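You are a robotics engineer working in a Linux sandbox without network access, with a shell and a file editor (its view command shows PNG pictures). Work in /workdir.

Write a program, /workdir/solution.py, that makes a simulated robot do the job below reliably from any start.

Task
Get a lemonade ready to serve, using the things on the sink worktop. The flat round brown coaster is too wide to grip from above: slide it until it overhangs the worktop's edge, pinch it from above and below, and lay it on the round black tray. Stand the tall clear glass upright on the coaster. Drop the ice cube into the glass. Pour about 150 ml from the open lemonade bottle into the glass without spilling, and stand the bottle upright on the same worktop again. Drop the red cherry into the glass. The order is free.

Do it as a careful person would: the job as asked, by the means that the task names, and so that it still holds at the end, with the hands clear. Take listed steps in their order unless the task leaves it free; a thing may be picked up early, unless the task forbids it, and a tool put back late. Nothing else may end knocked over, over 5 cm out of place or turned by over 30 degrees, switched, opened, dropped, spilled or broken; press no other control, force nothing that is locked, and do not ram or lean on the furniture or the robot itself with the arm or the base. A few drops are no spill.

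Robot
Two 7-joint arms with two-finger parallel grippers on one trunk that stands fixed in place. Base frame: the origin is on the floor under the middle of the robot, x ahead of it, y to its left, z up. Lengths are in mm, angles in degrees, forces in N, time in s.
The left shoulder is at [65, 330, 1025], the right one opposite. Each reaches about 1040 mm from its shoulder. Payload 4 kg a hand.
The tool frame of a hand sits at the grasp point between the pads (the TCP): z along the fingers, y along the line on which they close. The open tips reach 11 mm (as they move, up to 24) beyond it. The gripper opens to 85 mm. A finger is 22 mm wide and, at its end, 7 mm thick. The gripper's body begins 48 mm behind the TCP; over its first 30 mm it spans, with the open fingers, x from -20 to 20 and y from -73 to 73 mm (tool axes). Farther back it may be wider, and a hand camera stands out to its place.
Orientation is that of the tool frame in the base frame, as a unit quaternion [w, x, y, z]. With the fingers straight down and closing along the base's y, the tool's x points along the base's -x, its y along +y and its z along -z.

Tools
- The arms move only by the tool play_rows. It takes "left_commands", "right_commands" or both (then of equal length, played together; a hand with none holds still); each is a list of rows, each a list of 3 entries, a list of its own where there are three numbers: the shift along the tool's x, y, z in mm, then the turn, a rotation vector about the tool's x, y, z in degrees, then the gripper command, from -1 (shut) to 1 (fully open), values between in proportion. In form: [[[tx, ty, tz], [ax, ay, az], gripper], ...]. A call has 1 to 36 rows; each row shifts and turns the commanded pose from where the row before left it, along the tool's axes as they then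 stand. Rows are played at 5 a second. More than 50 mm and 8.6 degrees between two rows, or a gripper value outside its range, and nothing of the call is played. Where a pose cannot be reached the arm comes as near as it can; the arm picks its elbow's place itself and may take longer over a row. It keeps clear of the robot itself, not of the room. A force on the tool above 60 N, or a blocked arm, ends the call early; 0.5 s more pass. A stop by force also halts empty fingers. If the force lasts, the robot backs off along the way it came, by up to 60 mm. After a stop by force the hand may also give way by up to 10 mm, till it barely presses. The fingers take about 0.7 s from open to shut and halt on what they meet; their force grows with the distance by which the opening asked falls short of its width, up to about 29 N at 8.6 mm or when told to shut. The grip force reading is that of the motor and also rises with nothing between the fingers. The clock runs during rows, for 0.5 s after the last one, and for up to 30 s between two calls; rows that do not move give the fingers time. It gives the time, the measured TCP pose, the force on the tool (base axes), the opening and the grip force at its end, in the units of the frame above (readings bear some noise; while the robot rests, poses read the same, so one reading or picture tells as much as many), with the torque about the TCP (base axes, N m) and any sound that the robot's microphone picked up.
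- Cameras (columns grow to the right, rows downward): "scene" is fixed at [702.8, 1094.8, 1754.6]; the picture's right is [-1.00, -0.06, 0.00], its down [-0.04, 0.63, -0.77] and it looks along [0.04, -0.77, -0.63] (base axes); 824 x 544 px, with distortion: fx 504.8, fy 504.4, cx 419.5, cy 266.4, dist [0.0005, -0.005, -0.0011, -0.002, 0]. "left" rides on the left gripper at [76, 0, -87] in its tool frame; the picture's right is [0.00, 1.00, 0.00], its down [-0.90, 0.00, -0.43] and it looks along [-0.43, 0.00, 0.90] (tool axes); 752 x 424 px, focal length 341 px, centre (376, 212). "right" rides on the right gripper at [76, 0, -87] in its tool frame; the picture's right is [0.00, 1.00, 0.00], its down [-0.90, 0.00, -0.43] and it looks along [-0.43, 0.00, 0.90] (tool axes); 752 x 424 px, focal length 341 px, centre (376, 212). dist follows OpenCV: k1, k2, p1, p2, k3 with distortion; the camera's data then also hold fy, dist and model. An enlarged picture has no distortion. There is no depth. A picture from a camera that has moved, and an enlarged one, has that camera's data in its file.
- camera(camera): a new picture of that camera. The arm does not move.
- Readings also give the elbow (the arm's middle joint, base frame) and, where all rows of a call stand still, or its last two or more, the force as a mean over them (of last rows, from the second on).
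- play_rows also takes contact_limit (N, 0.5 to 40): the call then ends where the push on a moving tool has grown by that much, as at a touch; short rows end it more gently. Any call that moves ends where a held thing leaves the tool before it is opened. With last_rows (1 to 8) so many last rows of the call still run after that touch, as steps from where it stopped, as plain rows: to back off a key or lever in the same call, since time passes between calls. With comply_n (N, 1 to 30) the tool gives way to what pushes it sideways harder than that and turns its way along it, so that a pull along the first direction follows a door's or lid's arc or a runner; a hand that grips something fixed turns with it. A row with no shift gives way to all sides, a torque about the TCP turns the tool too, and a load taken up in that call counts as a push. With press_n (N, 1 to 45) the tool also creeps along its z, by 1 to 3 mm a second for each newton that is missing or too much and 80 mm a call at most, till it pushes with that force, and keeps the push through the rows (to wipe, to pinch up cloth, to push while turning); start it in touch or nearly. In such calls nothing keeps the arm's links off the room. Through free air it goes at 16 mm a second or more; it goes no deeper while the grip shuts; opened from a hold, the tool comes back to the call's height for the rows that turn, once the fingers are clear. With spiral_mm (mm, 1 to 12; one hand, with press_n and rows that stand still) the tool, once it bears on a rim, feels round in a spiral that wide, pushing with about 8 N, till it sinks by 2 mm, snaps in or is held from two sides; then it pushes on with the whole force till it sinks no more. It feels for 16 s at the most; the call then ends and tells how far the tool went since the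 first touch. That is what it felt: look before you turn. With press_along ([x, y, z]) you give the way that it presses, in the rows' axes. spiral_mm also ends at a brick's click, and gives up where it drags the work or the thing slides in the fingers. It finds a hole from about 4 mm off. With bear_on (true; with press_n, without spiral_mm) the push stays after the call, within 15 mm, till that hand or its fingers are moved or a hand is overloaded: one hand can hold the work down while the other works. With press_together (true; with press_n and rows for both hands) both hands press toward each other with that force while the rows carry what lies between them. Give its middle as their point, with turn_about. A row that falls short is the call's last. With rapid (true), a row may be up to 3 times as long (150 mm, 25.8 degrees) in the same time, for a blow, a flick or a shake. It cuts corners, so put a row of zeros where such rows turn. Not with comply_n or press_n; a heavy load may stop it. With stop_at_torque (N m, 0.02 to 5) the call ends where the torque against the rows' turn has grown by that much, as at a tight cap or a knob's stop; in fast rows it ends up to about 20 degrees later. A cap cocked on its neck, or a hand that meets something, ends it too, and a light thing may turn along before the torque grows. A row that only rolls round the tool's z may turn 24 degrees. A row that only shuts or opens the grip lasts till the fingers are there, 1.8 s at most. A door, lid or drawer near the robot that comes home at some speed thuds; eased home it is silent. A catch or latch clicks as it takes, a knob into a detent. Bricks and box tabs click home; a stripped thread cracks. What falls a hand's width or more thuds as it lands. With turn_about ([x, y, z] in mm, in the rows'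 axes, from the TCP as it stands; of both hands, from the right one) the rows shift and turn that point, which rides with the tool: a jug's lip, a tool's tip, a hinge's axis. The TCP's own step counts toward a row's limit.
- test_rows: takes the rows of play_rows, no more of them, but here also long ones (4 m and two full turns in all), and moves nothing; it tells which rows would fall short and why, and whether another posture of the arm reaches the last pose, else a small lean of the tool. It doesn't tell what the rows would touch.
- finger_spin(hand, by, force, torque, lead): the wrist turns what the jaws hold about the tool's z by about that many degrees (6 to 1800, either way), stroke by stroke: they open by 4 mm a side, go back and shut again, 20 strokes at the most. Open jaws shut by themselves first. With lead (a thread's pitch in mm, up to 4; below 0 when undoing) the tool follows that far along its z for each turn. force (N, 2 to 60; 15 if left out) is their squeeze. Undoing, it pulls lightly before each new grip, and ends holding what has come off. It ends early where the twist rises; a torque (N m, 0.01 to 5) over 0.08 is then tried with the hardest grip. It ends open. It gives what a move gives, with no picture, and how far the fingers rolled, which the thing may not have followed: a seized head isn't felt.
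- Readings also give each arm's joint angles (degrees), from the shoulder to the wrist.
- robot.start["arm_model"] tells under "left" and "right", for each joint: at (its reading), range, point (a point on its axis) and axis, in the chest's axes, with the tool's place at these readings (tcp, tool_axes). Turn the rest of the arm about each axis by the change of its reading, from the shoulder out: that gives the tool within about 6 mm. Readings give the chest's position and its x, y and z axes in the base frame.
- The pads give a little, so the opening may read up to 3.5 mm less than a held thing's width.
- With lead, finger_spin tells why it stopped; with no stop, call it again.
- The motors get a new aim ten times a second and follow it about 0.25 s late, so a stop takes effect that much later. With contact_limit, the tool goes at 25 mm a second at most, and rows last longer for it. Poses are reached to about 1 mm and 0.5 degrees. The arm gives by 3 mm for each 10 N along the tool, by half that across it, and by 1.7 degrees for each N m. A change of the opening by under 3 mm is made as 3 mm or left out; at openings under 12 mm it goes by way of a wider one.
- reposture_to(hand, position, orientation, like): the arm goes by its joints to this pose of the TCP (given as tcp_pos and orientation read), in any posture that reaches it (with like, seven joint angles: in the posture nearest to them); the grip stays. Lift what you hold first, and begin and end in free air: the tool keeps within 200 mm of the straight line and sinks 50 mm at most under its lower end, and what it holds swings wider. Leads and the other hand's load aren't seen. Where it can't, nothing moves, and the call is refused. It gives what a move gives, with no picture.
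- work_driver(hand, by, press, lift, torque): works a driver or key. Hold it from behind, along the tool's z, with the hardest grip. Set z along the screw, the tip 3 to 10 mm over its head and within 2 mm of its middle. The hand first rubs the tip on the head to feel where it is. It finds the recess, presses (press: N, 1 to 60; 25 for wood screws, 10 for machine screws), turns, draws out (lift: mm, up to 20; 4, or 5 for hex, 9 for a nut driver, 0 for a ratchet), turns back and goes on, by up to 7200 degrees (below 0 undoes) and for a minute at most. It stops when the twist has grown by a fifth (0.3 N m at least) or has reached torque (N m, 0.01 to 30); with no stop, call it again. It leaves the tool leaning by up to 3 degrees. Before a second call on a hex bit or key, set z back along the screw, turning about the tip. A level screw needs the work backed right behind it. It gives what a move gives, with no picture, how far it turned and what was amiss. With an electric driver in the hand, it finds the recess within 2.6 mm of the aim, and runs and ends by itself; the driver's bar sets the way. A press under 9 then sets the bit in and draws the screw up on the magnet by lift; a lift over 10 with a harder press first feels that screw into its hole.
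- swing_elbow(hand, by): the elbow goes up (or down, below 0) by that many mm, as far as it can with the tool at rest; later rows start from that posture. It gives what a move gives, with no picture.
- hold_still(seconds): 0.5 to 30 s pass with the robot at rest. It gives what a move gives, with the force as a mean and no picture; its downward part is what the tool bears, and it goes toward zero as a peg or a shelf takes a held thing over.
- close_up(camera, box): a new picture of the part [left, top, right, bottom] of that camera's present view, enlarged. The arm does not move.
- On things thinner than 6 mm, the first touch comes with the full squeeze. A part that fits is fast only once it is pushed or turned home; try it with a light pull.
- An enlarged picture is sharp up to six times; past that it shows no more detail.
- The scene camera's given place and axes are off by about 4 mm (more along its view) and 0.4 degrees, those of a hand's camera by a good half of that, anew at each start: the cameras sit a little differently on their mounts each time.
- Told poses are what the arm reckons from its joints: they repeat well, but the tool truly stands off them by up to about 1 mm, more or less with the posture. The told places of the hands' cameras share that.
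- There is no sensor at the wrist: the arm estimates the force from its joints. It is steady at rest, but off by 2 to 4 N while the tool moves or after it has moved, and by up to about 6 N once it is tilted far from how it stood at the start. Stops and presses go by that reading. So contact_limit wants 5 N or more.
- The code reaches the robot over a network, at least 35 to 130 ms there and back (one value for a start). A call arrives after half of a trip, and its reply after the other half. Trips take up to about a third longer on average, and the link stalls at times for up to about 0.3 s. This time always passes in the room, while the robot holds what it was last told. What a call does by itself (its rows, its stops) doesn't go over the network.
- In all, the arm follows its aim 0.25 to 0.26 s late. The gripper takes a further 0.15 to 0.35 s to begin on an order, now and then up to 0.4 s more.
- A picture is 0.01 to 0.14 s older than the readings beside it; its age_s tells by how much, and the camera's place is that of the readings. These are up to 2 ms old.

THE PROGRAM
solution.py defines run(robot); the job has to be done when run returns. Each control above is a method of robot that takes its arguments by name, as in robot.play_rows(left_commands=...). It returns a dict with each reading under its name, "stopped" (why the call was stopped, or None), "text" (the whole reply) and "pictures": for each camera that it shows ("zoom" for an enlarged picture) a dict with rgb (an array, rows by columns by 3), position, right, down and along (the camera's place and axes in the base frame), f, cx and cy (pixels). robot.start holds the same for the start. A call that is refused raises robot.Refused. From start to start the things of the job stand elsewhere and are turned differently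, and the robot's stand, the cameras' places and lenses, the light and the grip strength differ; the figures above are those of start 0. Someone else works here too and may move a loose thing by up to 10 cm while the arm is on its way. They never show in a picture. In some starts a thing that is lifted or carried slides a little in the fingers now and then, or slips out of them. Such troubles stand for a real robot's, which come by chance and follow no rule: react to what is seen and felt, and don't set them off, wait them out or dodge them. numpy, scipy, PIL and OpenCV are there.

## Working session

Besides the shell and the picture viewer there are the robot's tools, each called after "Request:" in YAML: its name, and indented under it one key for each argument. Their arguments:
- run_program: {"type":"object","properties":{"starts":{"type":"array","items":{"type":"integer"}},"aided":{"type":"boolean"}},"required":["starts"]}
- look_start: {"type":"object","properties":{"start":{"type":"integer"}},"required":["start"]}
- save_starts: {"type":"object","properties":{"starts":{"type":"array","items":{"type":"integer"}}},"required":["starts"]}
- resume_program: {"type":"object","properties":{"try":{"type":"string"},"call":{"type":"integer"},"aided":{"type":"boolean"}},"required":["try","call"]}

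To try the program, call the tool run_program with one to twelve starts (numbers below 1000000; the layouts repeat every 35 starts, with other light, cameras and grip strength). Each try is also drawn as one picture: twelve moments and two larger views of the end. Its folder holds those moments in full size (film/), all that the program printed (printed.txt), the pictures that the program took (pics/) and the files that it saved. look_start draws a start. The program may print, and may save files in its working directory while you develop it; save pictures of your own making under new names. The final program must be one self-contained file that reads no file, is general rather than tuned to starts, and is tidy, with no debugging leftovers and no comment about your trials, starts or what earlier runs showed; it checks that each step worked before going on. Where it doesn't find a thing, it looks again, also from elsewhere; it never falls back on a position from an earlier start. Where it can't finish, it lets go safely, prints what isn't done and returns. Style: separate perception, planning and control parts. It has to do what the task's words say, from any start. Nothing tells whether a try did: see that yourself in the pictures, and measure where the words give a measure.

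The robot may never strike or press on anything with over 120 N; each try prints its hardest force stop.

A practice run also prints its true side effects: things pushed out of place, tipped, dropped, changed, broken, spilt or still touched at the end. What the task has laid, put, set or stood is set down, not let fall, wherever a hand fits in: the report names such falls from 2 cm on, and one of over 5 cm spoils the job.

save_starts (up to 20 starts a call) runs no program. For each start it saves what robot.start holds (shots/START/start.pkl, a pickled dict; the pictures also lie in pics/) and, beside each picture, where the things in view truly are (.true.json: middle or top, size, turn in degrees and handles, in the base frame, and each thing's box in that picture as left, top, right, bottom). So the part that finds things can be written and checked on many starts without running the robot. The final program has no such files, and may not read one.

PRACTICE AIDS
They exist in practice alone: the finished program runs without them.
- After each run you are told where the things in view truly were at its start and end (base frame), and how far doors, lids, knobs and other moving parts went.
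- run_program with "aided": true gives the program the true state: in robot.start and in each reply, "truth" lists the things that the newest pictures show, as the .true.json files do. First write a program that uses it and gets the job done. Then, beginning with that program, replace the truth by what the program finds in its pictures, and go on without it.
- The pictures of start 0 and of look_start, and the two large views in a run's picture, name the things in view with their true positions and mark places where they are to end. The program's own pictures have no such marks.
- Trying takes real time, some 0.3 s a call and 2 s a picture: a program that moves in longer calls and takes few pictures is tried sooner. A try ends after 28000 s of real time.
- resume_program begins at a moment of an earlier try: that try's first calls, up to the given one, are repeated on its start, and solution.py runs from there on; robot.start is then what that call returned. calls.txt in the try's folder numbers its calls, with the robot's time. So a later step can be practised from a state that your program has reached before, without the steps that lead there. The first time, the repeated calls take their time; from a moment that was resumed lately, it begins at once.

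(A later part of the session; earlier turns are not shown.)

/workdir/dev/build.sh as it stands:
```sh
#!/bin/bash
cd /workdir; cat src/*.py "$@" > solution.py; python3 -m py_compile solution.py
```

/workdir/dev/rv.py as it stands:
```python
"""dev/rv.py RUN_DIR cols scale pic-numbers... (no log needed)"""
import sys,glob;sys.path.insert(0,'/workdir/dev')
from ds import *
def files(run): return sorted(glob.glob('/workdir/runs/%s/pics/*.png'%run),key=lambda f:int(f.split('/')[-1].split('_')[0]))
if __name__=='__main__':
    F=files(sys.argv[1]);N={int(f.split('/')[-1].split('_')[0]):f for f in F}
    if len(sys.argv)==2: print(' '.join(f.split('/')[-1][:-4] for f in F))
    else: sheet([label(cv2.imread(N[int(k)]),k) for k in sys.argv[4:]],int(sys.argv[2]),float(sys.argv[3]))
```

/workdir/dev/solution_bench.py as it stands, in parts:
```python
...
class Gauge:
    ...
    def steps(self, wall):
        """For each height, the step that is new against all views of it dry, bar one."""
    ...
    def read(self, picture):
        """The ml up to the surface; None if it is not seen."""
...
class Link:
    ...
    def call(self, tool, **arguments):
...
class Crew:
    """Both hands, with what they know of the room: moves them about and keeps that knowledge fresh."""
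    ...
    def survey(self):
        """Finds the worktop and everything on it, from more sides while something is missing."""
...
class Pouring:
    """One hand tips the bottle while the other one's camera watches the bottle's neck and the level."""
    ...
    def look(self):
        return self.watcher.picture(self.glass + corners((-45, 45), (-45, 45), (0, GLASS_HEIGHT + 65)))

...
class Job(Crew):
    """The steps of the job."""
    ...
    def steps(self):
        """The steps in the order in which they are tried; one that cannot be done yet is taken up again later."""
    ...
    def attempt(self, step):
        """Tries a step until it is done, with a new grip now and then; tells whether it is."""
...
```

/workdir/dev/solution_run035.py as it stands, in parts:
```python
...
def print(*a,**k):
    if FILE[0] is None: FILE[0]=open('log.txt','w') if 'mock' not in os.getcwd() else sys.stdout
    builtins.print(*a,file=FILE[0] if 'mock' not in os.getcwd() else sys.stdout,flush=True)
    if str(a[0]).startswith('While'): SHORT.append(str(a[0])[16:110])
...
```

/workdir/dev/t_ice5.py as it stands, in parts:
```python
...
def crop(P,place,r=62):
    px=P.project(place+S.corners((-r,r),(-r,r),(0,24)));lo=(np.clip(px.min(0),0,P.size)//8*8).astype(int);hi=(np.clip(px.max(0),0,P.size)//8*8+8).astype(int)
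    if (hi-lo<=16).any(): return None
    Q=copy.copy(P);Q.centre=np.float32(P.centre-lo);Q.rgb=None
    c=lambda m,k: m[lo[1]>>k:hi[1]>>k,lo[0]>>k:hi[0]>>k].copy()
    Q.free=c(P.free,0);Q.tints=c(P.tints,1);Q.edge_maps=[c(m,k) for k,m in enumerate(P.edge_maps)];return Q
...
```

```bash
cd /workdir; cat src/54_steps.py src/32_judge.py
```

```text
@dataclass
class Step:
    what: str
    do: Callable
    needs: tuple            # things whose places must be known
    is_done: Callable
    after: "Step" = None


class Job(Crew):
    """The steps of the job."""

    def __init__(self, robot):
        super().__init__(robot)
        self.poured = 0.0

    def place_of(self, name):
        if name not in self.world.places:
            raise Lost(name)
        return self.world.places[name]

    def plans_for(self, plan_step, *needed):
        """Plans for a step with these things; the glass or the bottle is first stood aside if it is in the way."""
        plans = plan_step(self.planner())
        if plans:
            return plans
        aside = self.planner().make_room(plan_step, needed)
        if not aside:
            raise Blocked(needed[0])
        hold, down = aside[0].hold, aside[0].legs[1].poses[-1]
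        self.stand(self.take_upright(hold.name, aside), down.place(hold.foot))
        raise Changed(f"the {hold.name} was in the way")

    def approach(self, name, plans):
        """Brings a hand near a thing, looking at it on the way; gives the hand and the rest of its leg."""
        plan, planned = self.begin(plans, f"take the {name}"), self.world
        hand, leg, shift = self.hands[plan.side], plan.legs[0], np.zeros(3)
        for pose in leg.poses[:leg.looks]:
            hand.move([pose.moved(shift)], STEADY)
            self.look_for(name, hand)
            shift = self.world.places[name] - planned.places[name]
            turned = abs(wrap(self.world.ice_yaw - planned.ice_yaw, 90)) if name == "ice" else 0.0
            room = self.present_planner().judge.hand_gap(hand.side, [p.moved(shift) for p in leg.poses], leg)
            if np.linalg.norm(shift) > 15 or turned > 10 or room < -3:
                raise Changed(f"the {name} or something near it is not where it was")
        return hand, replace(leg, poses=[pose.moved(shift) for pose in leg.poses[leg.looks:]])

    def shift_of(self, name, hand, planned):
        """Looks at the thing to which a hand is bringing something; gives how far it is off the planned place."""
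        self.look_for(name, hand)
        if apart(planned, self.world.places[name]) > 15:
            raise Changed(f"the {name} is not where it was")
        return self.world.places[name] - planned

    # ---- the coaster ----

    @staticmethod
    def touch_down(hand, pose):
        """Brings the fingertips to just above the worktop, which they feel for near this pose."""
        hand.move([pose.moved(UP * 10)], SLOW)
        touched = hand.feel(pose.moved(-UP * 12), 6.0)
        rise = hand.pose.p[2] - pose.p[2]
        if not touched or rise > 3.0:
            raise Trouble("the fingertips did not come down on the worktop")
        hand.move([pose.moved(UP * (rise + 1.8))], CREEP)

    def draw_coaster_to_edge(self):
        hand, leg = self.approach("coaster", self.plans_for(Planner.push, "coaster"))
        self.touch_down(hand, leg.poses[-1])
        moves = self.planner().moves
        drawn = next(moves.draws(replace(hand.state, hold=leg.takes)), None)
        if drawn is None:
            raise Changed("the coaster would come too near the worktop's corner")
        hand.move(drawn.poses, SLOW)
        self.world = self.world.with_place("coaster", self.world.set_down("coaster", hand.pose.place(leg.takes.foot)))
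        hand.move(next(moves.leaves(replace(hand.state, hold=leg.takes))).poses, STEADY)
        self.look_for("coaster", hand)

    def shove_coaster_off_rim(self):
        hand, leg = self.approach("coaster", self.plans_for(Planner.shove, "coaster"))
        (above, behind, end), place = leg.poses, self.world.places["coaster"]
        hand.move([above], STEADY)
        if self.world.beyond_rim(place) < 8:
            hand.move([behind, end], SLOW)
            hand.feel(end.moved(-UP * TRAY_RIM), 6.0)
        else:
            self.touch_down(hand, behind)
            hand.move([hand.pose.moved(end.p - behind.p)], SLOW)
        hand.move([end.moved(UP * 80)], STEADY)
        self.world = self.world.with_fall("coaster", place + 0.7 * (end.p - behind.p))
        if not self.relocate("coaster"):
            raise Lost("coaster")

    def pinch_coaster(self):
        plans = self.planner().pinch()
        if not plans:
            self.draw_coaster_to_edge()
            plans = self.planner().pinch()
        if not plans:
            raise Changed("the coaster does not overhang far enough")
        hand, leg = self.approach("coaster", plans)
        before, pinch = leg.poses
        hand.move([before, pinch.backed(16)], STEADY)
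        if hand.feel(pinch):
            hand.move([hand.pose.backed(8)], SLOW)
        hand.take(Hold.of("coaster", self.world.places["coaster"], hand.pose))
        return hand

    def coaster_is_stuck(self):
        """Whether it leans, lies on the tray's rim, or so near the rim that it cannot be drawn away."""
        off_rim, planner = self.world.beyond_rim(self.world.places["coaster"]), self.planner()
        return (self.world.downhill is not None or off_rim < COASTER_RADIUS - 5
                or (off_rim < COASTER_RADIUS + 35 and not planner.pinch() and not planner.push()))

    def lay_coaster(self):
        if not self.holder("coaster") and self.coaster_is_stuck():
            return self.shove_coaster_off_rim()
        hand = self.holder("coaster") or self.pinch_coaster()
        moves = self.planner().moves
        carry, lowering = self.onward(hand, moves.lays, moves.lowerings).legs
        hand.carry(carry.poses[:-1])
        with suppress(Lost):
            self.shift_of("tray", hand, self.world.places["tray"])
        hand.move(carry.poses[-1:], SLOW)
        self.world = self.world.with_place("coaster", self.world.places["tray"] + UP * TRAY_FLOOR)
        hand.open_to(lowering.opening)
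        hand.move(lowering.poses[:-1], (5.0, 1.0))
        hand.move(lowering.poses[-1:], STEADY)
        self.look_for("coaster", hand)

    # ---- glass and bottle ----

    def take_upright(self, name, plans):
        hand, leg = self.approach(name, plans)
        hand.move(leg.poses, SLOW)
        hand.take(leg.takes)
        return hand

    def carry_upright(self, hand, poses):
        """Carries the glass or the bottle in short stretches, and looks after each whether it has slid down.
        The hand's own camera sees the bottle's neck only when it has slid far."""
        name, planned = hand.hold.name, hand.hold.foot
        for pose in sweep([hand.pose, *poses], 45.0, 13.0)[1:]:
            hand.move([pose], STEADY)
            hand.hold = hand.hold.slid(find_slide(hand.picture(), hand.measured, hand.hold, 6) * UP)
            if np.linalg.norm(hand.hold.foot - planned) > 10:
                foot = hand.pose.place(hand.hold.foot)
                if foot[2] > self.world.set_down(name, foot)[2] + 10:
                    raise Changed(f"the {name} has slid in the fingers")
                self.set_down(hand)
                raise Lost(name)

    def set_down(self, hand):
        """Lowers what a hand holds till it rests, and lets it go there."""
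        name, foot = hand.hold.name, hand.pose.place(hand.hold.foot)
        place = self.world.set_down(name, foot)
        below = hand.pose.moved(place - foot - UP * 35)
        if not hand.feel(below) or (hand.pose.p[2] > below.p[2] + 43 and not hand.feel(below)):
            raise Trouble(f"the {name} met nothing to stand on")
        self.world = self.world.with_move(name, place)
        hand.open_to(OPEN)

    def stand(self, hand, goal, base=None):
        """Stands the held thing at a place, or on a base that is looked at before and after."""
        name, moves, shift = hand.hold.name, self.planner().moves, np.zeros(3)
        carry, release = self.onward(hand, moves.carries(goal, bool(base)), moves.releases).legs
        *way, over, down = carry.poses
        self.carry_upright(hand, way)
        if base:
            shift = self.shift_of(base, hand, self.world.places[base])
        self.carry_upright(hand, [holding(hand.hold.foot, over.place(carry.carries.foot) + shift, over.R)])
        self.set_down(hand)
        hand.move([pose.moved(hand.pose.p - down.p) for pose in release.poses], STEADY)
        if base:
            self.look_for(base, hand)
        self.look_for(name, hand)

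    def stand_glass(self):
        goal = self.world.places["coaster"] + UP * COASTER_THICKNESS
        hand = self.holder("glass") or self.take_upright(
            "glass", self.plans_for(lambda planner: planner.shift("glass", goal, halts=True), "glass"))
        self.stand(hand, self.world.places["coaster"] + UP * COASTER_THICKNESS, "coaster")

    # ---- ice and cherry ----

    def take_small(self, name):
        hand, leg = self.approach(name, self.plans_for(lambda planner: planner.drop(name), name, "glass"))
        above, grasp = leg.poses
        hand.move([above], STEADY)
        if hand.feel(grasp):
            if hand.pose.gap(grasp)[0] > 6:
                raise Trouble(f"a finger came down on the {name}")
            hand.move([hand.pose.moved(UP * 3)], CREEP)
        hand.take(leg.takes)
        return hand

    def drop(self, name):
        hand = self.holder(name) or self.take_small(name)
        *way, view, near, over = self.onward(hand, self.planner().moves.drops).legs[0].poses
        glass = self.world.places["glass"]
        lower_part = glass + corners((-40, 40), (-40, 40), (0, 75))
        hand.carry([*way, view])
        self.shift_of("glass", hand, glass)
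        before = hand.picture(lower_part)
        hand.move([near], STEADY)
        shift = self.shift_of("glass", hand, glass)
        hand.move([over.moved(shift)], SLOW)
        hand.open_to(hand.width + 18)
        self.world = self.world.with_place(name, glass + shift + UP * GLASS_FLOOR)
        hand.move([near, view], STEADY)
        if novelty(before, hand.picture(lower_part), glass) < 3.0:
            self.make_sure_of_drop(name)
        else:
            self.look_for("glass", hand)

    def make_sure_of_drop(self, name):
        """A thing that was let go over the glass but is not seen in it is there only if it is nowhere else."""
        inside = self.world.places[name]
        if not self.relocate(name):
            self.world = self.world.with_place(name, inside)


MARGIN = 6.0    # that the hand keeps from things


@dataclass
class Leg:
    """Poses that a hand passes in straight lines, and what it must keep clear on the way."""
    poses: list
    cost: float = 0.0
    opening: float = OPEN
    ignore: tuple = ()       # things that the hand or its load is meant to touch
    carries: Hold = None
    takes: Hold = None       # what the hand holds after this leg
    looks: int = 2           # how many of the first poses are for looking at the thing to be taken
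    margin: float = MARGIN
    tilt: object = None


@dataclass
class Plan:
    """Legs for one hand, one after the other, with the joint angles at their poses."""
    side: str
    poses: tuple = ()
    postures: tuple = ()
    hold: Hold = None
    legs: tuple = ()
    cost: float = 0.0

    @property
    def last_leg(self):
        """The same plan from where its last leg begins."""
        count = len(self.legs[-1].poses) + 1
        return replace(self, poses=self.poses[-count:], postures=self.postures[-count:])

    def way_along(self, leg):
        return list(self.poses[-1:] or leg.poses[:1]) + leg.poses


class Judge:
    """Tells which legs an arm can follow without touching anything, and ranks them."""

    LINK_RADIUS = 55.0
    STRENGTH = 33.8    # N m that the shoulder can still lift

    def __init__(self, arms, world, bystanders, variety):
        """bystanders: for each arm, the plan that it is taken to follow while the other one moves.
        variety: the most that is added to a leg's cost by chance, so that a plan that failed gives way to others."""
        self.arms, self.world, self.variety = arms, world, variety
        self.bystander = {side: cKDTree(self.bulk(bystanders[OTHER[side]])) for side in SIDES}

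    def bulk(self, plan):
        """Points along an arm and along its load, at all poses of a plan."""
        points = list(self.arms[plan.side].links(np.array(plan.postures)))
        if plan.hold:
            axis = plan.hold.point(np.linspace(0 * UP, SHAPES[plan.hold.name][-1][1] * UP, 4))
            points += [pose.place(axis) for pose in plan.poses]
        return np.vstack(points)

    def gap_to_other_arm(self, side, points):
        return self.bystander[side].query(points, distance_upper_bound=250.0)[0] - self.LINK_RADIUS - 25.0

    def hand_gap(self, side, poses, leg):
        """The least room that hand and load have between these poses; below zero the way is blocked."""
        shape, ignore = hand_points(leg.opening), leg.ignore
        keep = np.where(np.arange(len(shape)) < PAD_POINTS, -1.0, 4.0)
        if leg.carries:
            shape, ignore = np.vstack([shape, leg.carries.points]), ignore + (leg.carries.name,)
            keep = np.r_[keep, np.full(len(leg.carries.points), -8.0)]
        passed = sweep(poses, 20.0, 5.0)
        points = np.array([pose.p for pose in passed])[:, None] + shape @ np.array([pose.R.T for pose in passed])
        if (self.world.gap_to_room(points) < keep).any():
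            return -1.0
        gap = self.world.gap_to_things(points, ignore).min() - leg.margin
        if leg.takes:
            shutting = [hand_points(width)[:PAD_POINTS] for width in np.arange(WIDTHS[leg.takes.name], leg.opening, 12)]
            gap = min(gap, self.world.gap_to_things(poses[-1].place(shutting), ignore).min())
        if gap < 0:
            return gap
        column = gap_to_cylinder(points, self.arms[side].shoulder, 65.0, 70.0)
        return min(gap, column.min(), self.gap_to_other_arm(side, points[::3, ::3]).min())

    def clearance(self, pose, opening):
        """The room that an empty hand has in this pose."""
        points = pose.place(hand_points(opening))
        return min(self.world.gap_to_room(points).min(), self.world.gap_to_things(points).min())

    def arm_gap(self, side, links):
        """The room that elbow and forearm have."""
        forearm = links[:, Arm.ELBOW:Arm.WRIST + 1]
        lowest = forearm - UP * self.LINK_RADIUS / 2
        gap = np.minimum(self.world.gap_to_things(lowest), self.world.gap_to_room(lowest))
        return np.minimum(gap, self.gap_to_other_arm(side, forearm)).min(1) - self.LINK_RADIUS

    def follow(self, side, ways, q, loads=0.0):
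        """Tracks ways of equal length from the postures q; gives the postures and a cost for each way."""
        arm, postures = self.arms[side], []
        reached, loads = np.ones(len(ways), bool), np.broadcast_to(loads, len(ways))
        slack, bend, gap, reserve = np.full((4, len(ways)), 99.0)
        for k in range(1, len(ways[0])):
            ends = [way[k - 1:k + 1] for way in ways]
            count = 1 + int(max(max(distance / 70, angle / 14) for distance, angle in (a.gap(b) for a, b in ends)))
            steps = [a.toward(b, np.arange(1, count + 1) / count) for a, b in ends]
            for i in range(count):
                last = i == count - 1
                q, miss = arm.solve(q, [way[i] for way in steps], 7 if last else 4)
                links = arm.links(q)
                reached &= miss < (2.0 if last else 8.0)
                slack, bend = np.minimum(slack, arm.slack(q)), np.minimum(bend, q[:, 3])
                gap = np.minimum(gap, self.arm_gap(side, links))
                reserve = np.minimum(reserve, self.STRENGTH - arm.moment(links, loads))
            postures.append(q)
        cost = (np.maximum(0, 15 - slack) / 6 + np.maximum(0, 35 - bend) / 10 + np.maximum(0, 25 - gap) / 15
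                + np.maximum(0, 2 - reserve) + np.maximum(0, arm.swivel(links) - 40) / 30
                + np.maximum(0, 150 - arm.elbow_height(q)) / 100)
        return np.stack(postures, 1), np.where(reached & (gap > 0) & (reserve > 0), cost, np.inf)

    def appended(self, side, offers):
        """For offers of (plan, leg, cost): the plans with the leg added, where it can be followed."""
        if offers[0][0].poses:
            q = np.array([plan.postures[-1] for plan, _, _ in offers])
        else:
            q = self.arms[side].postures_for([leg.poses[0] for _, leg, _ in offers])
            offers = offers * (len(q) // len(offers))
        longest = max(len(leg.poses) for _, leg, _ in offers)
        ways = [plan.way_along(leg) + leg.poses[-1:] * (longest - len(leg.poses)) for plan, leg, _ in offers]
        loads = [MASSES.get(leg.carries.name, 0.0) if leg.carries else 0.0 for _, leg, _ in offers]
        postures, costs = self.follow(side, ways, q, loads)
        return [Plan(side, plan.poses + tuple(leg.poses), plan.postures + tuple(angles[:len(leg.poses)]),
                     leg.takes or plan.hold, plan.legs + (leg,), cost + more)
                for (plan, leg, cost), angles, more in zip(offers, postures, costs) if np.isfinite(more)]

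    def extend(self, plans, stage, wanted):
        """The plans, each with a leg of this stage added; the likeliest are judged first, till there are enough."""
        offers = sorted(((plan, leg, plan.cost + leg.cost + self.variety * random.random())
                         for plan in plans for leg in stage(plan)), key=lambda offer: offer[2])
        found, batch = [], []
        for index, (plan, leg, cost) in enumerate(offers, 1):
            gap = self.hand_gap(plan.side, plan.way_along(leg), leg)
            if gap >= 0:
                batch.append((plan, leg, cost + max(0.0, 20 - gap) / 12))
            if batch and (len(batch) == 8 + 2 * wanted or index == len(offers)):
                found, batch = sorted(found + self.appended(plan.side, batch), key=lambda p: p.cost), []
                if len(found) >= wanted and found[0].cost < cost + 1.0:
                    break
        return found[:2 * wanted]

    def search(self, start, *stages):
        """Plans that lead from the start through one leg of each stage; best first."""
        for wanted in (3, 24):
            plans, exhausted = [start], True
            for stage in stages:
                plans = self.extend(plans, stage, wanted)
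                exhausted &= len(plans) < wanted
            if plans or exhausted:
                break
        return plans

    def swing_is_clear(self, side, start, goal):
        """Whether the hand stays clear while the joints turn evenly from one posture to another."""
        p, R, _, _ = self.arms[side].forward(start + np.linspace(0, 1, 20)[:, None] * (goal - start))
        points = p[:, None] + hand_points(OPEN) @ R.transpose(0, 2, 1)
        return min(self.world.gap_to_room(points).min(), self.world.gap_to_things(points).min()) > 20
```

```bash
cd /workdir; cat > dev/exp_disp.py <<'EOF'


# ---- experiment: pour first, then see how far ice and cherry raise the level ----
KEPT = {}
_init, _begin = Pouring.__init__, Crew.begin


def _kept_init(self, *a):
    _init(self, *a)
    KEPT["pouring"] = self


def _kept_begin(self, plans, what):
    plan = _begin(self, plans, what)
    if what == "watch the glass":
        KEPT["plan"] = plan
    return plan


Pouring.__init__, Crew.begin = _kept_init, _kept_begin


def gauge_again(job, tag):
    from PIL import Image
    _begin(job, [KEPT["plan"]], "look")
    p = KEPT["pouring"]
    job.link.call("hold_still", seconds=6)
    for k in range(2):
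        pic = p.look()
        Image.fromarray(np.uint8(pic.rgb)).save(f"level_{tag}_{k}.png")
        g = p.gauge
        keep = (list(g.walls), list(g.dry_from), g.level)
        got = g.read(pic)
        print("LEVEL", tag, got, g.level)
        g.walls, g.dry_from, g.level = keep


def run(robot):
    job = Job(robot)
    coaster, glass, ice, cherry, pour, bottle = job.steps()
    job.survey()
    for step in coaster, glass, pour, bottle:
        print(step.what, job.attempt(step))
    print("poured", job.poured)
    gauge_again(job, "poured")
    for tag, step in ("ice", ice), ("cherry", cherry):
        print(step.what, job.attempt(step))
        gauge_again(job, tag)
EOF
dev/build.sh dev/exp_disp.py
```

```text
(no output)
```

Request:
run_program:
  starts: [254,256]
  aided: true

```text
start 254: the program ran to its end; ended at 532 s after 385 calls; force stops 0; side effects: none; picture: runs/050_start254/film.png
truly, at the start (base frame, mm): coaster middle [644.0, -297.0, 913.0], turned -4.0 degrees; round tray middle [770.0, 50.0, 922.0], turned 180.0 degrees; tall glass middle [802.0, -349.0, 985.0], turned -87.0 degrees; ice cube middle [608.0, 486.0, 922.0], turned -97.0 degrees; lemonade bottle middle [818.0, 325.0, 1026.0], turned 103.0 degrees; cocktail cherry middle [610.0, -130.0, 919.0], turned 180.0 degrees
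truly, at the end (base frame, mm): coaster middle [776.0, 53.0, 917.0], turned -13.0 degrees; round tray middle [770.0, 50.0, 922.0], turned 180.0 degrees; tall glass middle [774.0, 57.0, 995.0], turned -72.0 degrees; lemonade bottle middle [819.0, 324.0, 1026.0], turned 103.0 degrees; right sink unit worktop top [838.0, 90.0, 910.0], turned -90.0 degrees; cocktail cherry middle [788.0, 50.0, 943.0], turned -63.0 degrees; spray bottle middle [1038.0, -110.0, 1045.0], turned -120.0 degrees; spray bottle trigger middle [1056.0, -78.0, 1135.0], turned to -0.0 degrees (shut 0.0, open 20.0)
truly, parts that move: spray bottle trigger turns from 0 (shut) to 20 (open) degrees: -0 at the start, -0 to -0 on the way, -0 at the end; sink unit cupboard door turns from 0 (shut) to 94 (open) degrees: 0 at the start, 0 to 0 on the way, 0 at the end
lay the coaster on the tray True
stand the glass on the coaster True
pour the lemonade True
stand the bottle on the worktop True
poured 147.17247349379625
LEVEL poured 147.17247349379625 74.0
LEVEL poured 147.17247349379625 74.0
drop the ice into the glass True
LEVEL ice 166.2268397360317 81.5
LEVEL ice 166.2268397360317 81.5
drop the cherry into the glass True
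LEVEL cherry 170.05546546281874 83.0
LEVEL cherry 170.05546546281874 83.0

start 256: the program ran to its end; ended at 516 s after 394 calls; force stops 0; side effects: none; picture: runs/050_start256/film.png
truly, at the start (base frame, mm): coaster middle [799.0, -464.0, 913.0], turned 12.0 degrees; round tray middle [820.0, 0.0, 922.0], turned 180.0 degrees; tall glass middle [865.0, -249.0, 985.0], turned 100.0 degrees; ice cube middle [739.0, 350.0, 922.0], turned -103.0 degrees; lemonade bottle middle [661.0, 484.0, 1026.0], turned 39.0 degrees; right sink unit worktop top [888.0, 40.0, 910.0], turned -90.0 degrees; cocktail cherry middle [660.0, -180.0, 919.0], turned 180.0 degrees
truly, at the end (base frame, mm): coaster middle [824.0, -1.0, 917.0], turned 4.0 degrees; round tray middle [820.0, 0.0, 922.0], turned 180.0 degrees; tall glass middle [822.0, -3.0, 995.0], turned 118.0 degrees; ice cube middle [826.0, 5.0, 991.0], turned -121.0 degrees; lemonade bottle middle [659.0, 486.0, 1026.0], turned 29.0 degrees; right sink unit worktop top [888.0, 40.0, 910.0], turned -90.0 degrees; cocktail cherry middle [820.0, -5.0, 943.0], turned 146.0 degrees
truly, parts that move: spray bottle trigger turns from 0 (shut) to 20 (open) degrees: -0 at the start, -0 to -0 on the way, -0 at the end; sink unit cupboard door turns from 0 (shut) to 94 (open) degrees: 0 at the start, 0 to 0 on the way, 0 at the end
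lay the coaster on the tray True
stand the glass on the coaster True
pour the lemonade True
stand the bottle on the worktop True
poured 143.37932062155826
LEVEL poured 145.90743379870048 73.5
LEVEL poured 142.11624679980662 72.0
drop the ice into the glass True
LEVEL ice 203.48570479720067 96.0
LEVEL ice 203.48570479720067 96.0
drop the cherry into the glass True
LEVEL cherry 168.77859842552755 82.5
LEVEL cherry 168.77859842552755 82.5
```

```bash
cd /workdir; dev/build.sh; cmp solution.py dev/solution_final3.py && echo restored; ls runs/050_start254 runs/050_start256; python - <<'EOF'
from PIL import Image
import glob
rows=[]
for r in ("254","256"):
    ims=[Image.open(glob.glob(f"runs/050_start{r}/**/level_{t}_0.png",recursive=True)[0]) for t in ("poured","ice","cherry")]
    print([i.size for i in ims])
    rows.append(ims)
w=max(i.size[0] for r in rows for i in r); h=max(i.size[1] for r in rows for i in r)
m=Image.new("RGB",(3*w,2*h))
for j,r in enumerate(rows):
    for i,im in enumerate(r): m.paste(im,(i*w,j*h))
m.thumbnail((1800,1500)); m.save("dev/v.png"); print(m.size)
EOF
```

```text
restored
runs/050_start254:
calls.txt
film
film.png
level_cherry_0.png
level_cherry_1.png
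level_ice_0.png
level_ice_1.png
level_poured_0.png
level_poured_1.png
pics
printed.txt
solution.py

runs/050_start256:
calls.txt
film
film.png
level_cherry_0.png
level_cherry_1.png
level_ice_0.png
level_ice_1.png
level_poured_0.png
level_poured_1.png
pics
printed.txt
solution.py
[(752, 424), (752, 424), (752, 424)]
[(752, 424), (752, 424), (752, 424)]
(1800, 677)
```

View /workdir/dev/v.png

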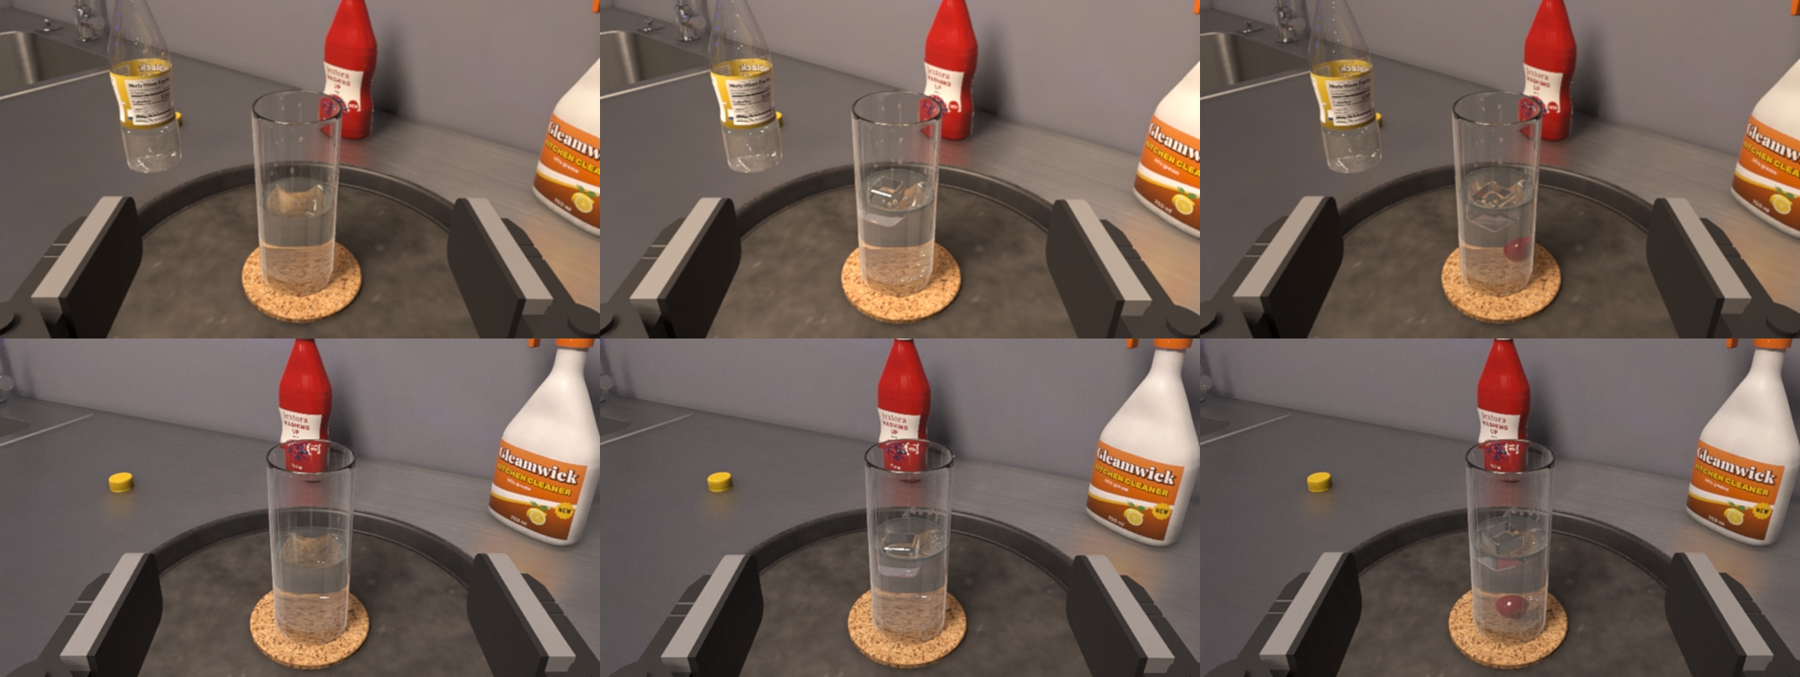

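```bash
cd /workdir; python - <<'EOF'
from PIL import Image
import numpy as np
m=Image.new("RGB",(3*600,2*600))
for j,(r,box) in enumerate((("254",(310,190,430,310)),("256",(325,195,445,315)))):
    for i,t in enumerate(("poured","ice","cherry")):
        a=np.mean([np.asarray(Image.open(f"runs/050_start{r}/level_{t}_{k}.png"),float) for k in (0,1)],0)
        a=np.clip((a-45)*2.4,0,255)
        m.paste(Image.fromarray(np.uint8(a)).crop(box).resize((600,600),Image.BICUBIC),(i*600,j*600))
m.save("dev/v.png")
EOF
cat dev/lev.py; ls runs/049_start272; head -c 1500 runs/049_start272/printed.txt
```

```text
from gauge_ds import *
for d in sorted(glob.glob('/workdir/runs/%s_start*'%sys.argv[1])):
    run=d.split('/')[-1]
    try:
        glass,F=sequence(run);g=Gauge(Light(F[0]),glass,0);L=[g.read(Light(f)) for f in F[1:]]
        f=next((i for i,l in enumerate(L) if l),len(L))
        print(run[-3:],' '.join('%s%s'%('r'*int(x['rest']),'-' if a is None else round(a-19)) for a,x in list(zip(L,F[1:]))[max(f-1,0):]))
    except Exception as e: print(run,e)
calls.txt
film
film.png
pics
printed.txt
solution.py
While trying to lay the coaster on the tray: the left hand has no way to go on.
While trying to lay the coaster on the tray: the left hand has no way to go on.
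While trying to lay the coaster on the tray: the left hand has no way to go on.
While trying to lay the coaster on the tray: the left hand has no way to go on.
While trying to lay the coaster on the tray: the left hand has no way to go on.
While trying to lay the coaster on the tray: the left hand has no way to go on.
While trying to lay the coaster on the tray: the left hand has no way to go on.
While trying to lay the coaster on the tray: the left hand has no way to go on.
While trying to lay the coaster on the tray: the left hand has no way to go on.
While trying to lay the coaster on the tray: the left hand has no way to go on.
While trying to lay the coaster on the tray: the left hand has no way to go on.
While trying to lay the coaster on the tray: the left hand has no way to go on.
While trying to drop the ice into the glass: the fingers shut to 0 mm and did not hold the ice.
While trying to drop the ice into the glass: the ice or something near it is not where it was.
The lemonade is ready.
```

View /workdir/dev/v.png

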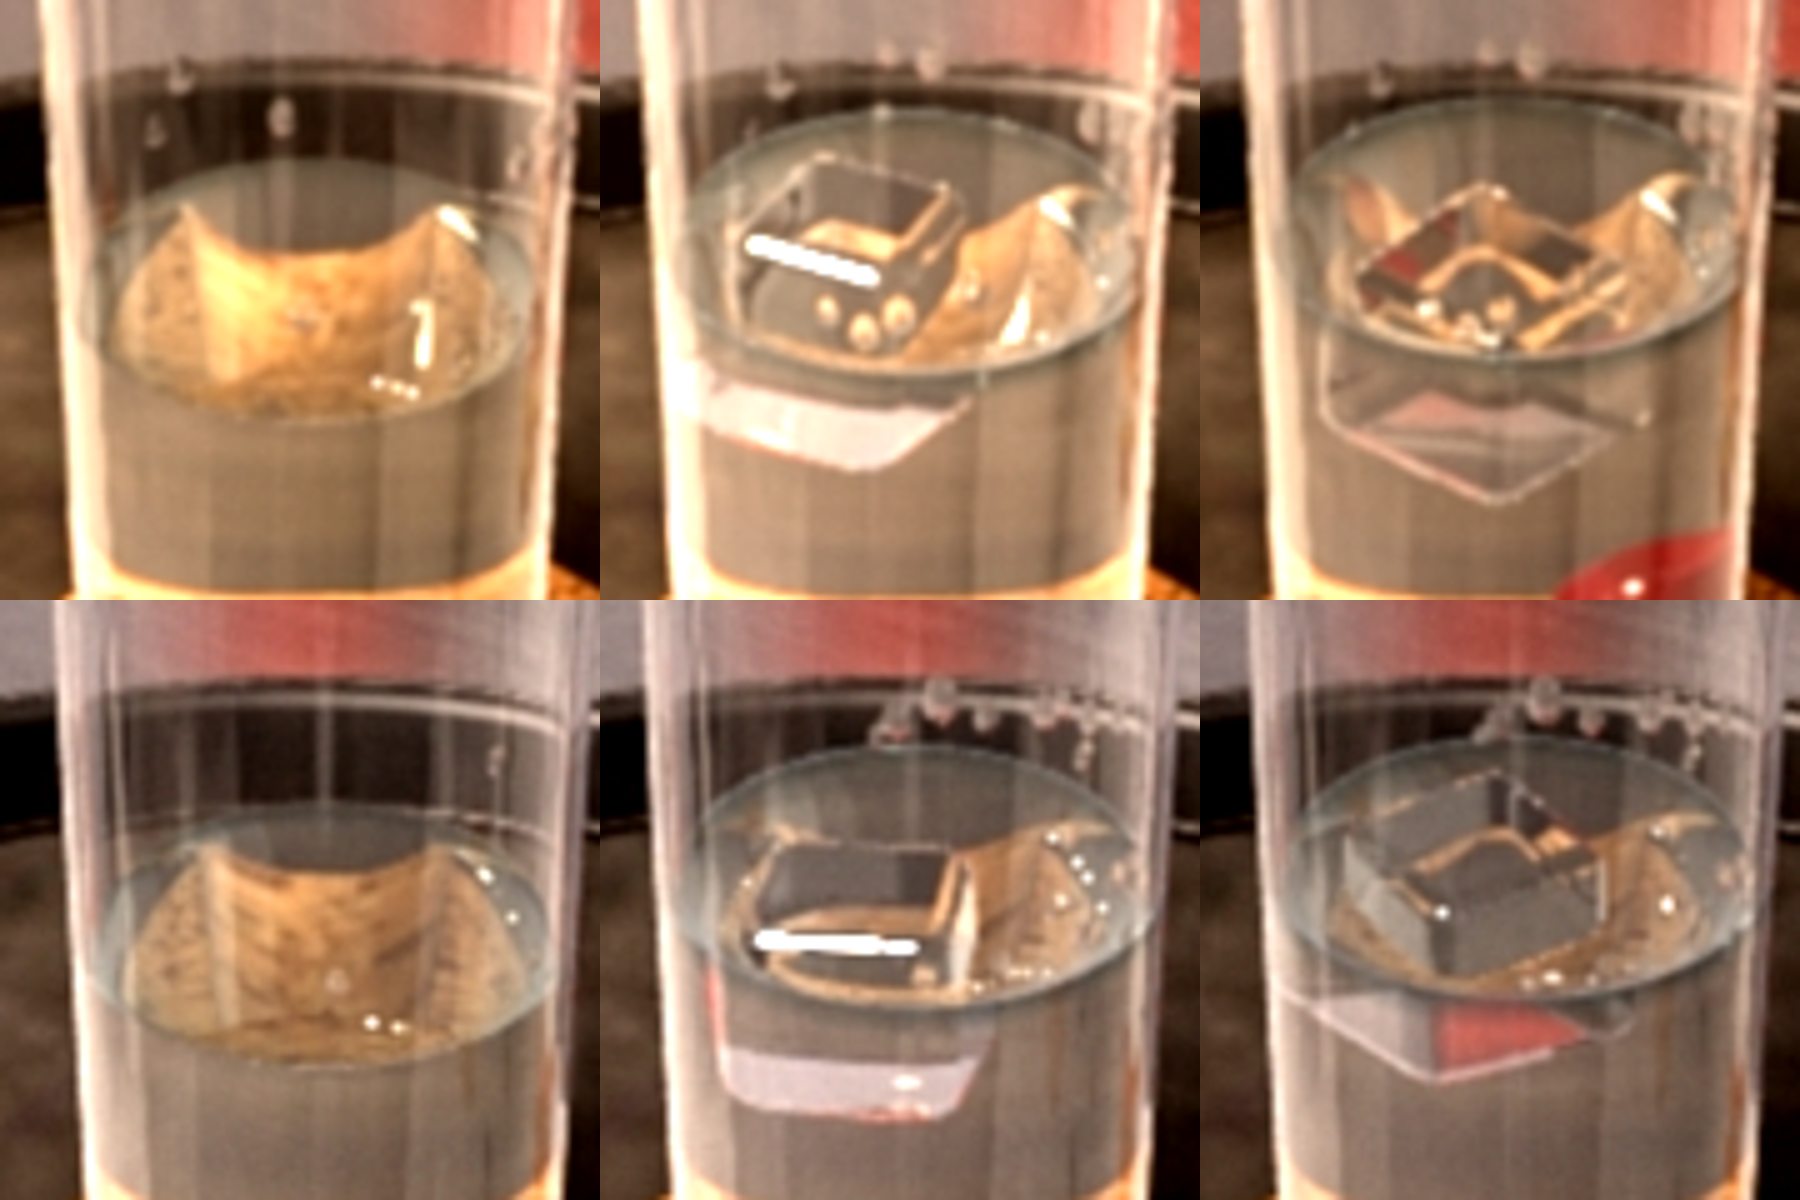

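```bash
cd /workdir
ls runs/050_start254/pics | tail -12; ls runs/050_start256/pics | tail -5; cat dev/nolog.py; cat dev/gauge_ds.py; sed -n 1,80p src/20_picture.py; head -c 1200 runs/050_start254/calls.txt
```

```text
406_zoom.json
406_zoom.png
410_zoom.json
410_zoom.png
411_right.json
411_right.png
412_zoom.json
412_zoom.png
418_zoom.json
418_zoom.png
419_zoom.json
419_zoom.png
422_zoom.png
427_zoom.json
427_zoom.png
428_zoom.json
428_zoom.png
"""Rebuild Pictures of a run without log.pkl."""
import sys,json,glob,cv2,numpy as np;sys.path.insert(0,'/workdir');sys.path.insert(0,'/workdir/dev')
from solution_bench import *
from rv import files,sheet,label
DOWN=np.array([-0.9035,0,-0.4286]);ALONG=np.array([-0.4286,0,0.9035])
CAM=np.array([[0,1,0],DOWN,ALONG])
def raw(f):
    d=json.load(open(f[:-4]+'.json'));d['rgb']=cv2.imread(f)[...,::-1].copy();return d
def pose_of(d):
    A=np.array([d['right'],d['down'],d['along']]);R=A.T@CAM;u,_,v=np.linalg.svd(R);R=u@v
    return Pose(np.array(d['position'])-R@EYE,R)
class Run:
    def __init__(s,run):
        F=files(run);s.F={};s.side={};last=None
        s.eye={}
        for f in F:
            n,c=f.split('/')[-1][:-4].split('_');n=int(n)
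            if c in('left','right'): last=c
            if n==0:
                if c!='scene': d=raw(f);s.eye[c]=find_eye(Picture(d).in_frame(pose_of(d)))
                continue
            s.F[n]=f;s.side[n]=c if c!='zoom' else last
    def pic(s,n,width=85.0):
        d=raw(s.F[n])
        if s.side[n]=='scene': return Picture(d)
        pose=pose_of(d);fingers=[finger_parts(width,side) for side in(1,-1)]
        hidden=[np.vstack(pair) for parts in fingers for pair in zip(parts,parts[1:3])]
        hidden+=[np.vstack([parts[2],parts[2]-UP*25]) for parts in fingers]
        return Picture({**d,'position':pose.place(s.eye[s.side[n]])},[pose.place(p) for p in hidden])
"""Gauge sequences of a run, with or without log: cached as small crops."""
from nolog import *
import os,pickle
def sequence(run):
    c='/workdir/dev/cache/g_%s.pkl'%run
    if os.path.exists(c): return pickle.load(open(c,'rb'))
    r=Run(run);N=sorted(r.F);C=[l.split() for l in open('/workdir/runs/%s/calls.txt'%run)]
    pc=[k for k,x in enumerate(C) if x[3] in('camera','close_up')]
    hs=[k for k,x in enumerate(C) if x[3]=='hold_still']
    if not hs: return None
    i=sum(k<hs[-1] for k in pc);j=i
    while 'zoom' in r.F[N[j-1]]: j-=1
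    P=[r.pic(N[j-1]),r.pic(N[j])]
    d=P[1].axes[2]+(376-P[1].centre[0])/P[1].focal[0]*P[1].axes[0]+(212-P[1].centre[1])/P[1].focal[0]*P[1].axes[1];centre=P[0].position+d*(P[0].position[2]-1000)/-d[2];centre[2]=920
    glass=sharpen(PATTERNS['glass'],P,candidates(PATTERNS['glass'],P,grid(centre,60,6.),6.)[0],6.,1.5).place
    frames=[]
    for k in range(j+3,i+1):
        d=raw(r.F[N[k]]);d['position']=pose_of(d).place(r.eye[r.side[N[k]]]);del d['rgb']
        frames.append(dict(data=d,file=r.F[N[k]],t=float(C[pc[k]][1]),rest=C[pc[k]-1][3]=='hold_still'))
    pickle.dump((glass,frames),open(c,'wb'));return glass,frames
class Light(Picture):
    def __init__(s,f):
        d={**f['data'],'rgb':cv2.imread(f['file'])[...,::-1].copy()};Camera.__init__(s,d);s.rgb=d['rgb']
if __name__=='__main__':
    ims=[]
    for run in sys.argv[1:]:
        glass,F=sequence(run);P=[Light(f) for f in F];G=Gauge(P[0],glass,0);print(run,glass.round(1),[None if (v:=G.read(p)) is None else round(v-19) for p in P[1:]])
        c=P[0].project(glass+UP*75).astype(int)
        for p in P[1:8]:
            ch=p.logs()-P[0].logs();ims.append(np.clip(128+ch[:,c[0]-110:c[0]+110,::-1]*1500,0,255).astype(np.uint8))
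    sheet(ims,7,1)


# ======================================================================
# Perception
# ======================================================================

class Camera:
    """Where a camera stands and how it maps the room."""

    def __init__(self, data):
        self.position = np.array(data["position"], float)
        self.axes = np.array([data["right"], data["down"], data["along"]], float)
        self.focal = np.float32([data["f"], data.get("fy", data["f"])])
        self.centre = np.float32([data["cx"], data["cy"]])
        self.dist = np.float32(data.get("dist", np.zeros(5)))
        self.size = np.array(data["rgb"].shape[1::-1])

    def project(self, points):
        offsets = (np.asarray(points) - self.position).astype(np.float32)
        seen = (offsets.reshape(-1, 3) @ self.axes.T.astype(np.float32)).reshape(offsets.shape)
        depth = np.maximum(seen[..., 2], 1.0)
        x, y = seen[..., 0] / depth, seen[..., 1] / depth
        if self.dist.any():
            k1, k2, p1, p2, k3 = self.dist
            r = np.minimum(x * x + y * y, 2.0)
            bulge = 1 + r * (k1 + r * (k2 + r * k3))
            x, y = (x * bulge + 2 * p1 * x * y + p2 * (r + 2 * x * x),
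                    y * bulge + 2 * p2 * x * y + p1 * (r + 2 * y * y))
        (fx, fy), (cx, cy) = self.focal, self.centre
        return np.stack([x * fx + cx, y * fy + cy], -1)

    def pixel_size(self, points):
        """Millimetres per pixel at points."""
        return np.maximum((points - self.position) @ self.axes[2], 1.0) / self.focal[0]

    def in_frame(self, pose):
        """The same view, with the camera's place given in another frame."""
        other = copy.copy(self)
        other.position, other.axes = pose.local(self.position), self.axes @ pose.R
        return other

    def box_around(self, points):
        """The part of the picture, in its own proportions, that holds these points."""
        pixels = np.clip(self.project(points), 0, self.size)
        share = np.clip((np.ptp(pixels, axis=0) / self.size).max(), 1 / 6, 1.0)
        corner = np.clip((pixels.min(0) + pixels.max(0) - share * self.size) / 2, 0, (1 - share) * self.size)
        return [int(value) for value in (*corner, *(corner + share * self.size))]


class Picture(Camera):
    """A picture and the maps that are derived from it."""

    def __init__(self, data, hidden=()):
        """hidden: the corners of bodies that are known to block the view."""
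        super().__init__(data)
        self.rgb = data["rgb"]
        logs = self.logs()
        self.free = self.masked(np.ones(logs.shape[:2], np.float32), hidden)
        gx, gy = (cv2.Scharr(logs, cv2.CV_32F, *order) / 32 for order in ((1, 0), (0, 1)))
        squares = np.dstack([(gx * gx - gy * gy).mean(2), (2 * gx * gy).mean(2), (gx * gx + gy * gy).mean(2)])
        squares *= cv2.erode(self.free, np.ones((5, 5)))[..., None]
        energy = cv2.GaussianBlur(squares[..., 2], (0, 0), min(self.focal[0] / 200, 8.0))
        grain = max(4 * float(np.median(energy[self.free > 0])), 2e-5)
        hues = logs[..., :2] - logs[..., 1:]
        hues -= np.median(hues[self.free > 0], 0)
        self.tints = cv2.pyrDown(np.dstack([hues, np.abs(hues).sum(2), np.log1p(energy / grain)]))
        self.edge_maps = list(self.edges(squares, grain))

    def logs(self):
        return np.log(cv2.GaussianBlur(self.rgb.astype(np.float32), (0, 0), 0.7) + 25.0)

    @staticmethod
    def edges(squares, grain):
        """Ever coarser maps of the doubled direction of lines, as long as each line stands out (0 to 1)."""
        near = cv2.GaussianBlur(squares, (0, 0), 0.9)
        for level in range(4):
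            around = cv2.GaussianBlur(near[..., 2], (0, 0), 3.0)
            yield near[..., :2] / (0.7 * near[..., 2] + 0.6 * around + grain * 0.5 ** (level / 2))[..., None]
            near = cv2.GaussianBlur(cv2.pyrDown(near), (0, 0), 0.5)

1 0.3 s camera
2 0.6 s camera
3 0.7 s camera
4 10.4 s reposture_to
5 12.0 s play_rows
6 24.2 s reposture_to
7 25.0 s play_rows
8 25.1 s test_rows
9 25.1 s camera
10 25.3 s close_up
11 25.6 s test_rows
12 26.8 s play_rows
13 26.9 s test_rows
14 26.9 s camera
15 27.1 s close_up
16 28.2 s play_rows
17 36.1 s reposture_to
18 36.9 s play_rows
19 37.0 s test_rows
20 37.1 s camera
21 37.3 s close_up
22 37.6 s test_rows
23 38.8 s play_rows
24 38.9 s test_rows
25 38.9 s camera
26 39.1 s close_up
27 40.3 s play_rows
28 52.7 s reposture_to
29 52.9 s test_rows
30 57.2 s play_rows
31 57.3 s test_rows
32 57.4 s camera
33 57.5 s close_up
34 57.8 s test_rows
35 59.0 s play_rows
36 59.1 s test_rows
37 59.2 s camera
38 59.3 s close_up
39 60.5 s play_rows
40 68.6 s reposture_to
41 69.4 s play_rows
42 69.4 s test_rows
43 69.5 s camera
44 69.7 s close_up
45 70.0 s test_rows
46 71.2 s play_rows
47 71.3 s test_rows
48 71.4 s camera
49 71.5 s close_up
50 100.8 s play_rows
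51 112.8 s reposture_to
52 112.9 s test_rows
53 117.5 s play_rows
54 117.6 s test_rows
55 117.7 s camera
56 117.9 s close_up
57 119.6 s test_rows
58 123.0 s play_rows
59 123.3 s test_rows
60 126.3 s play_rows
61 126.4 s test_rows
62 126.
```

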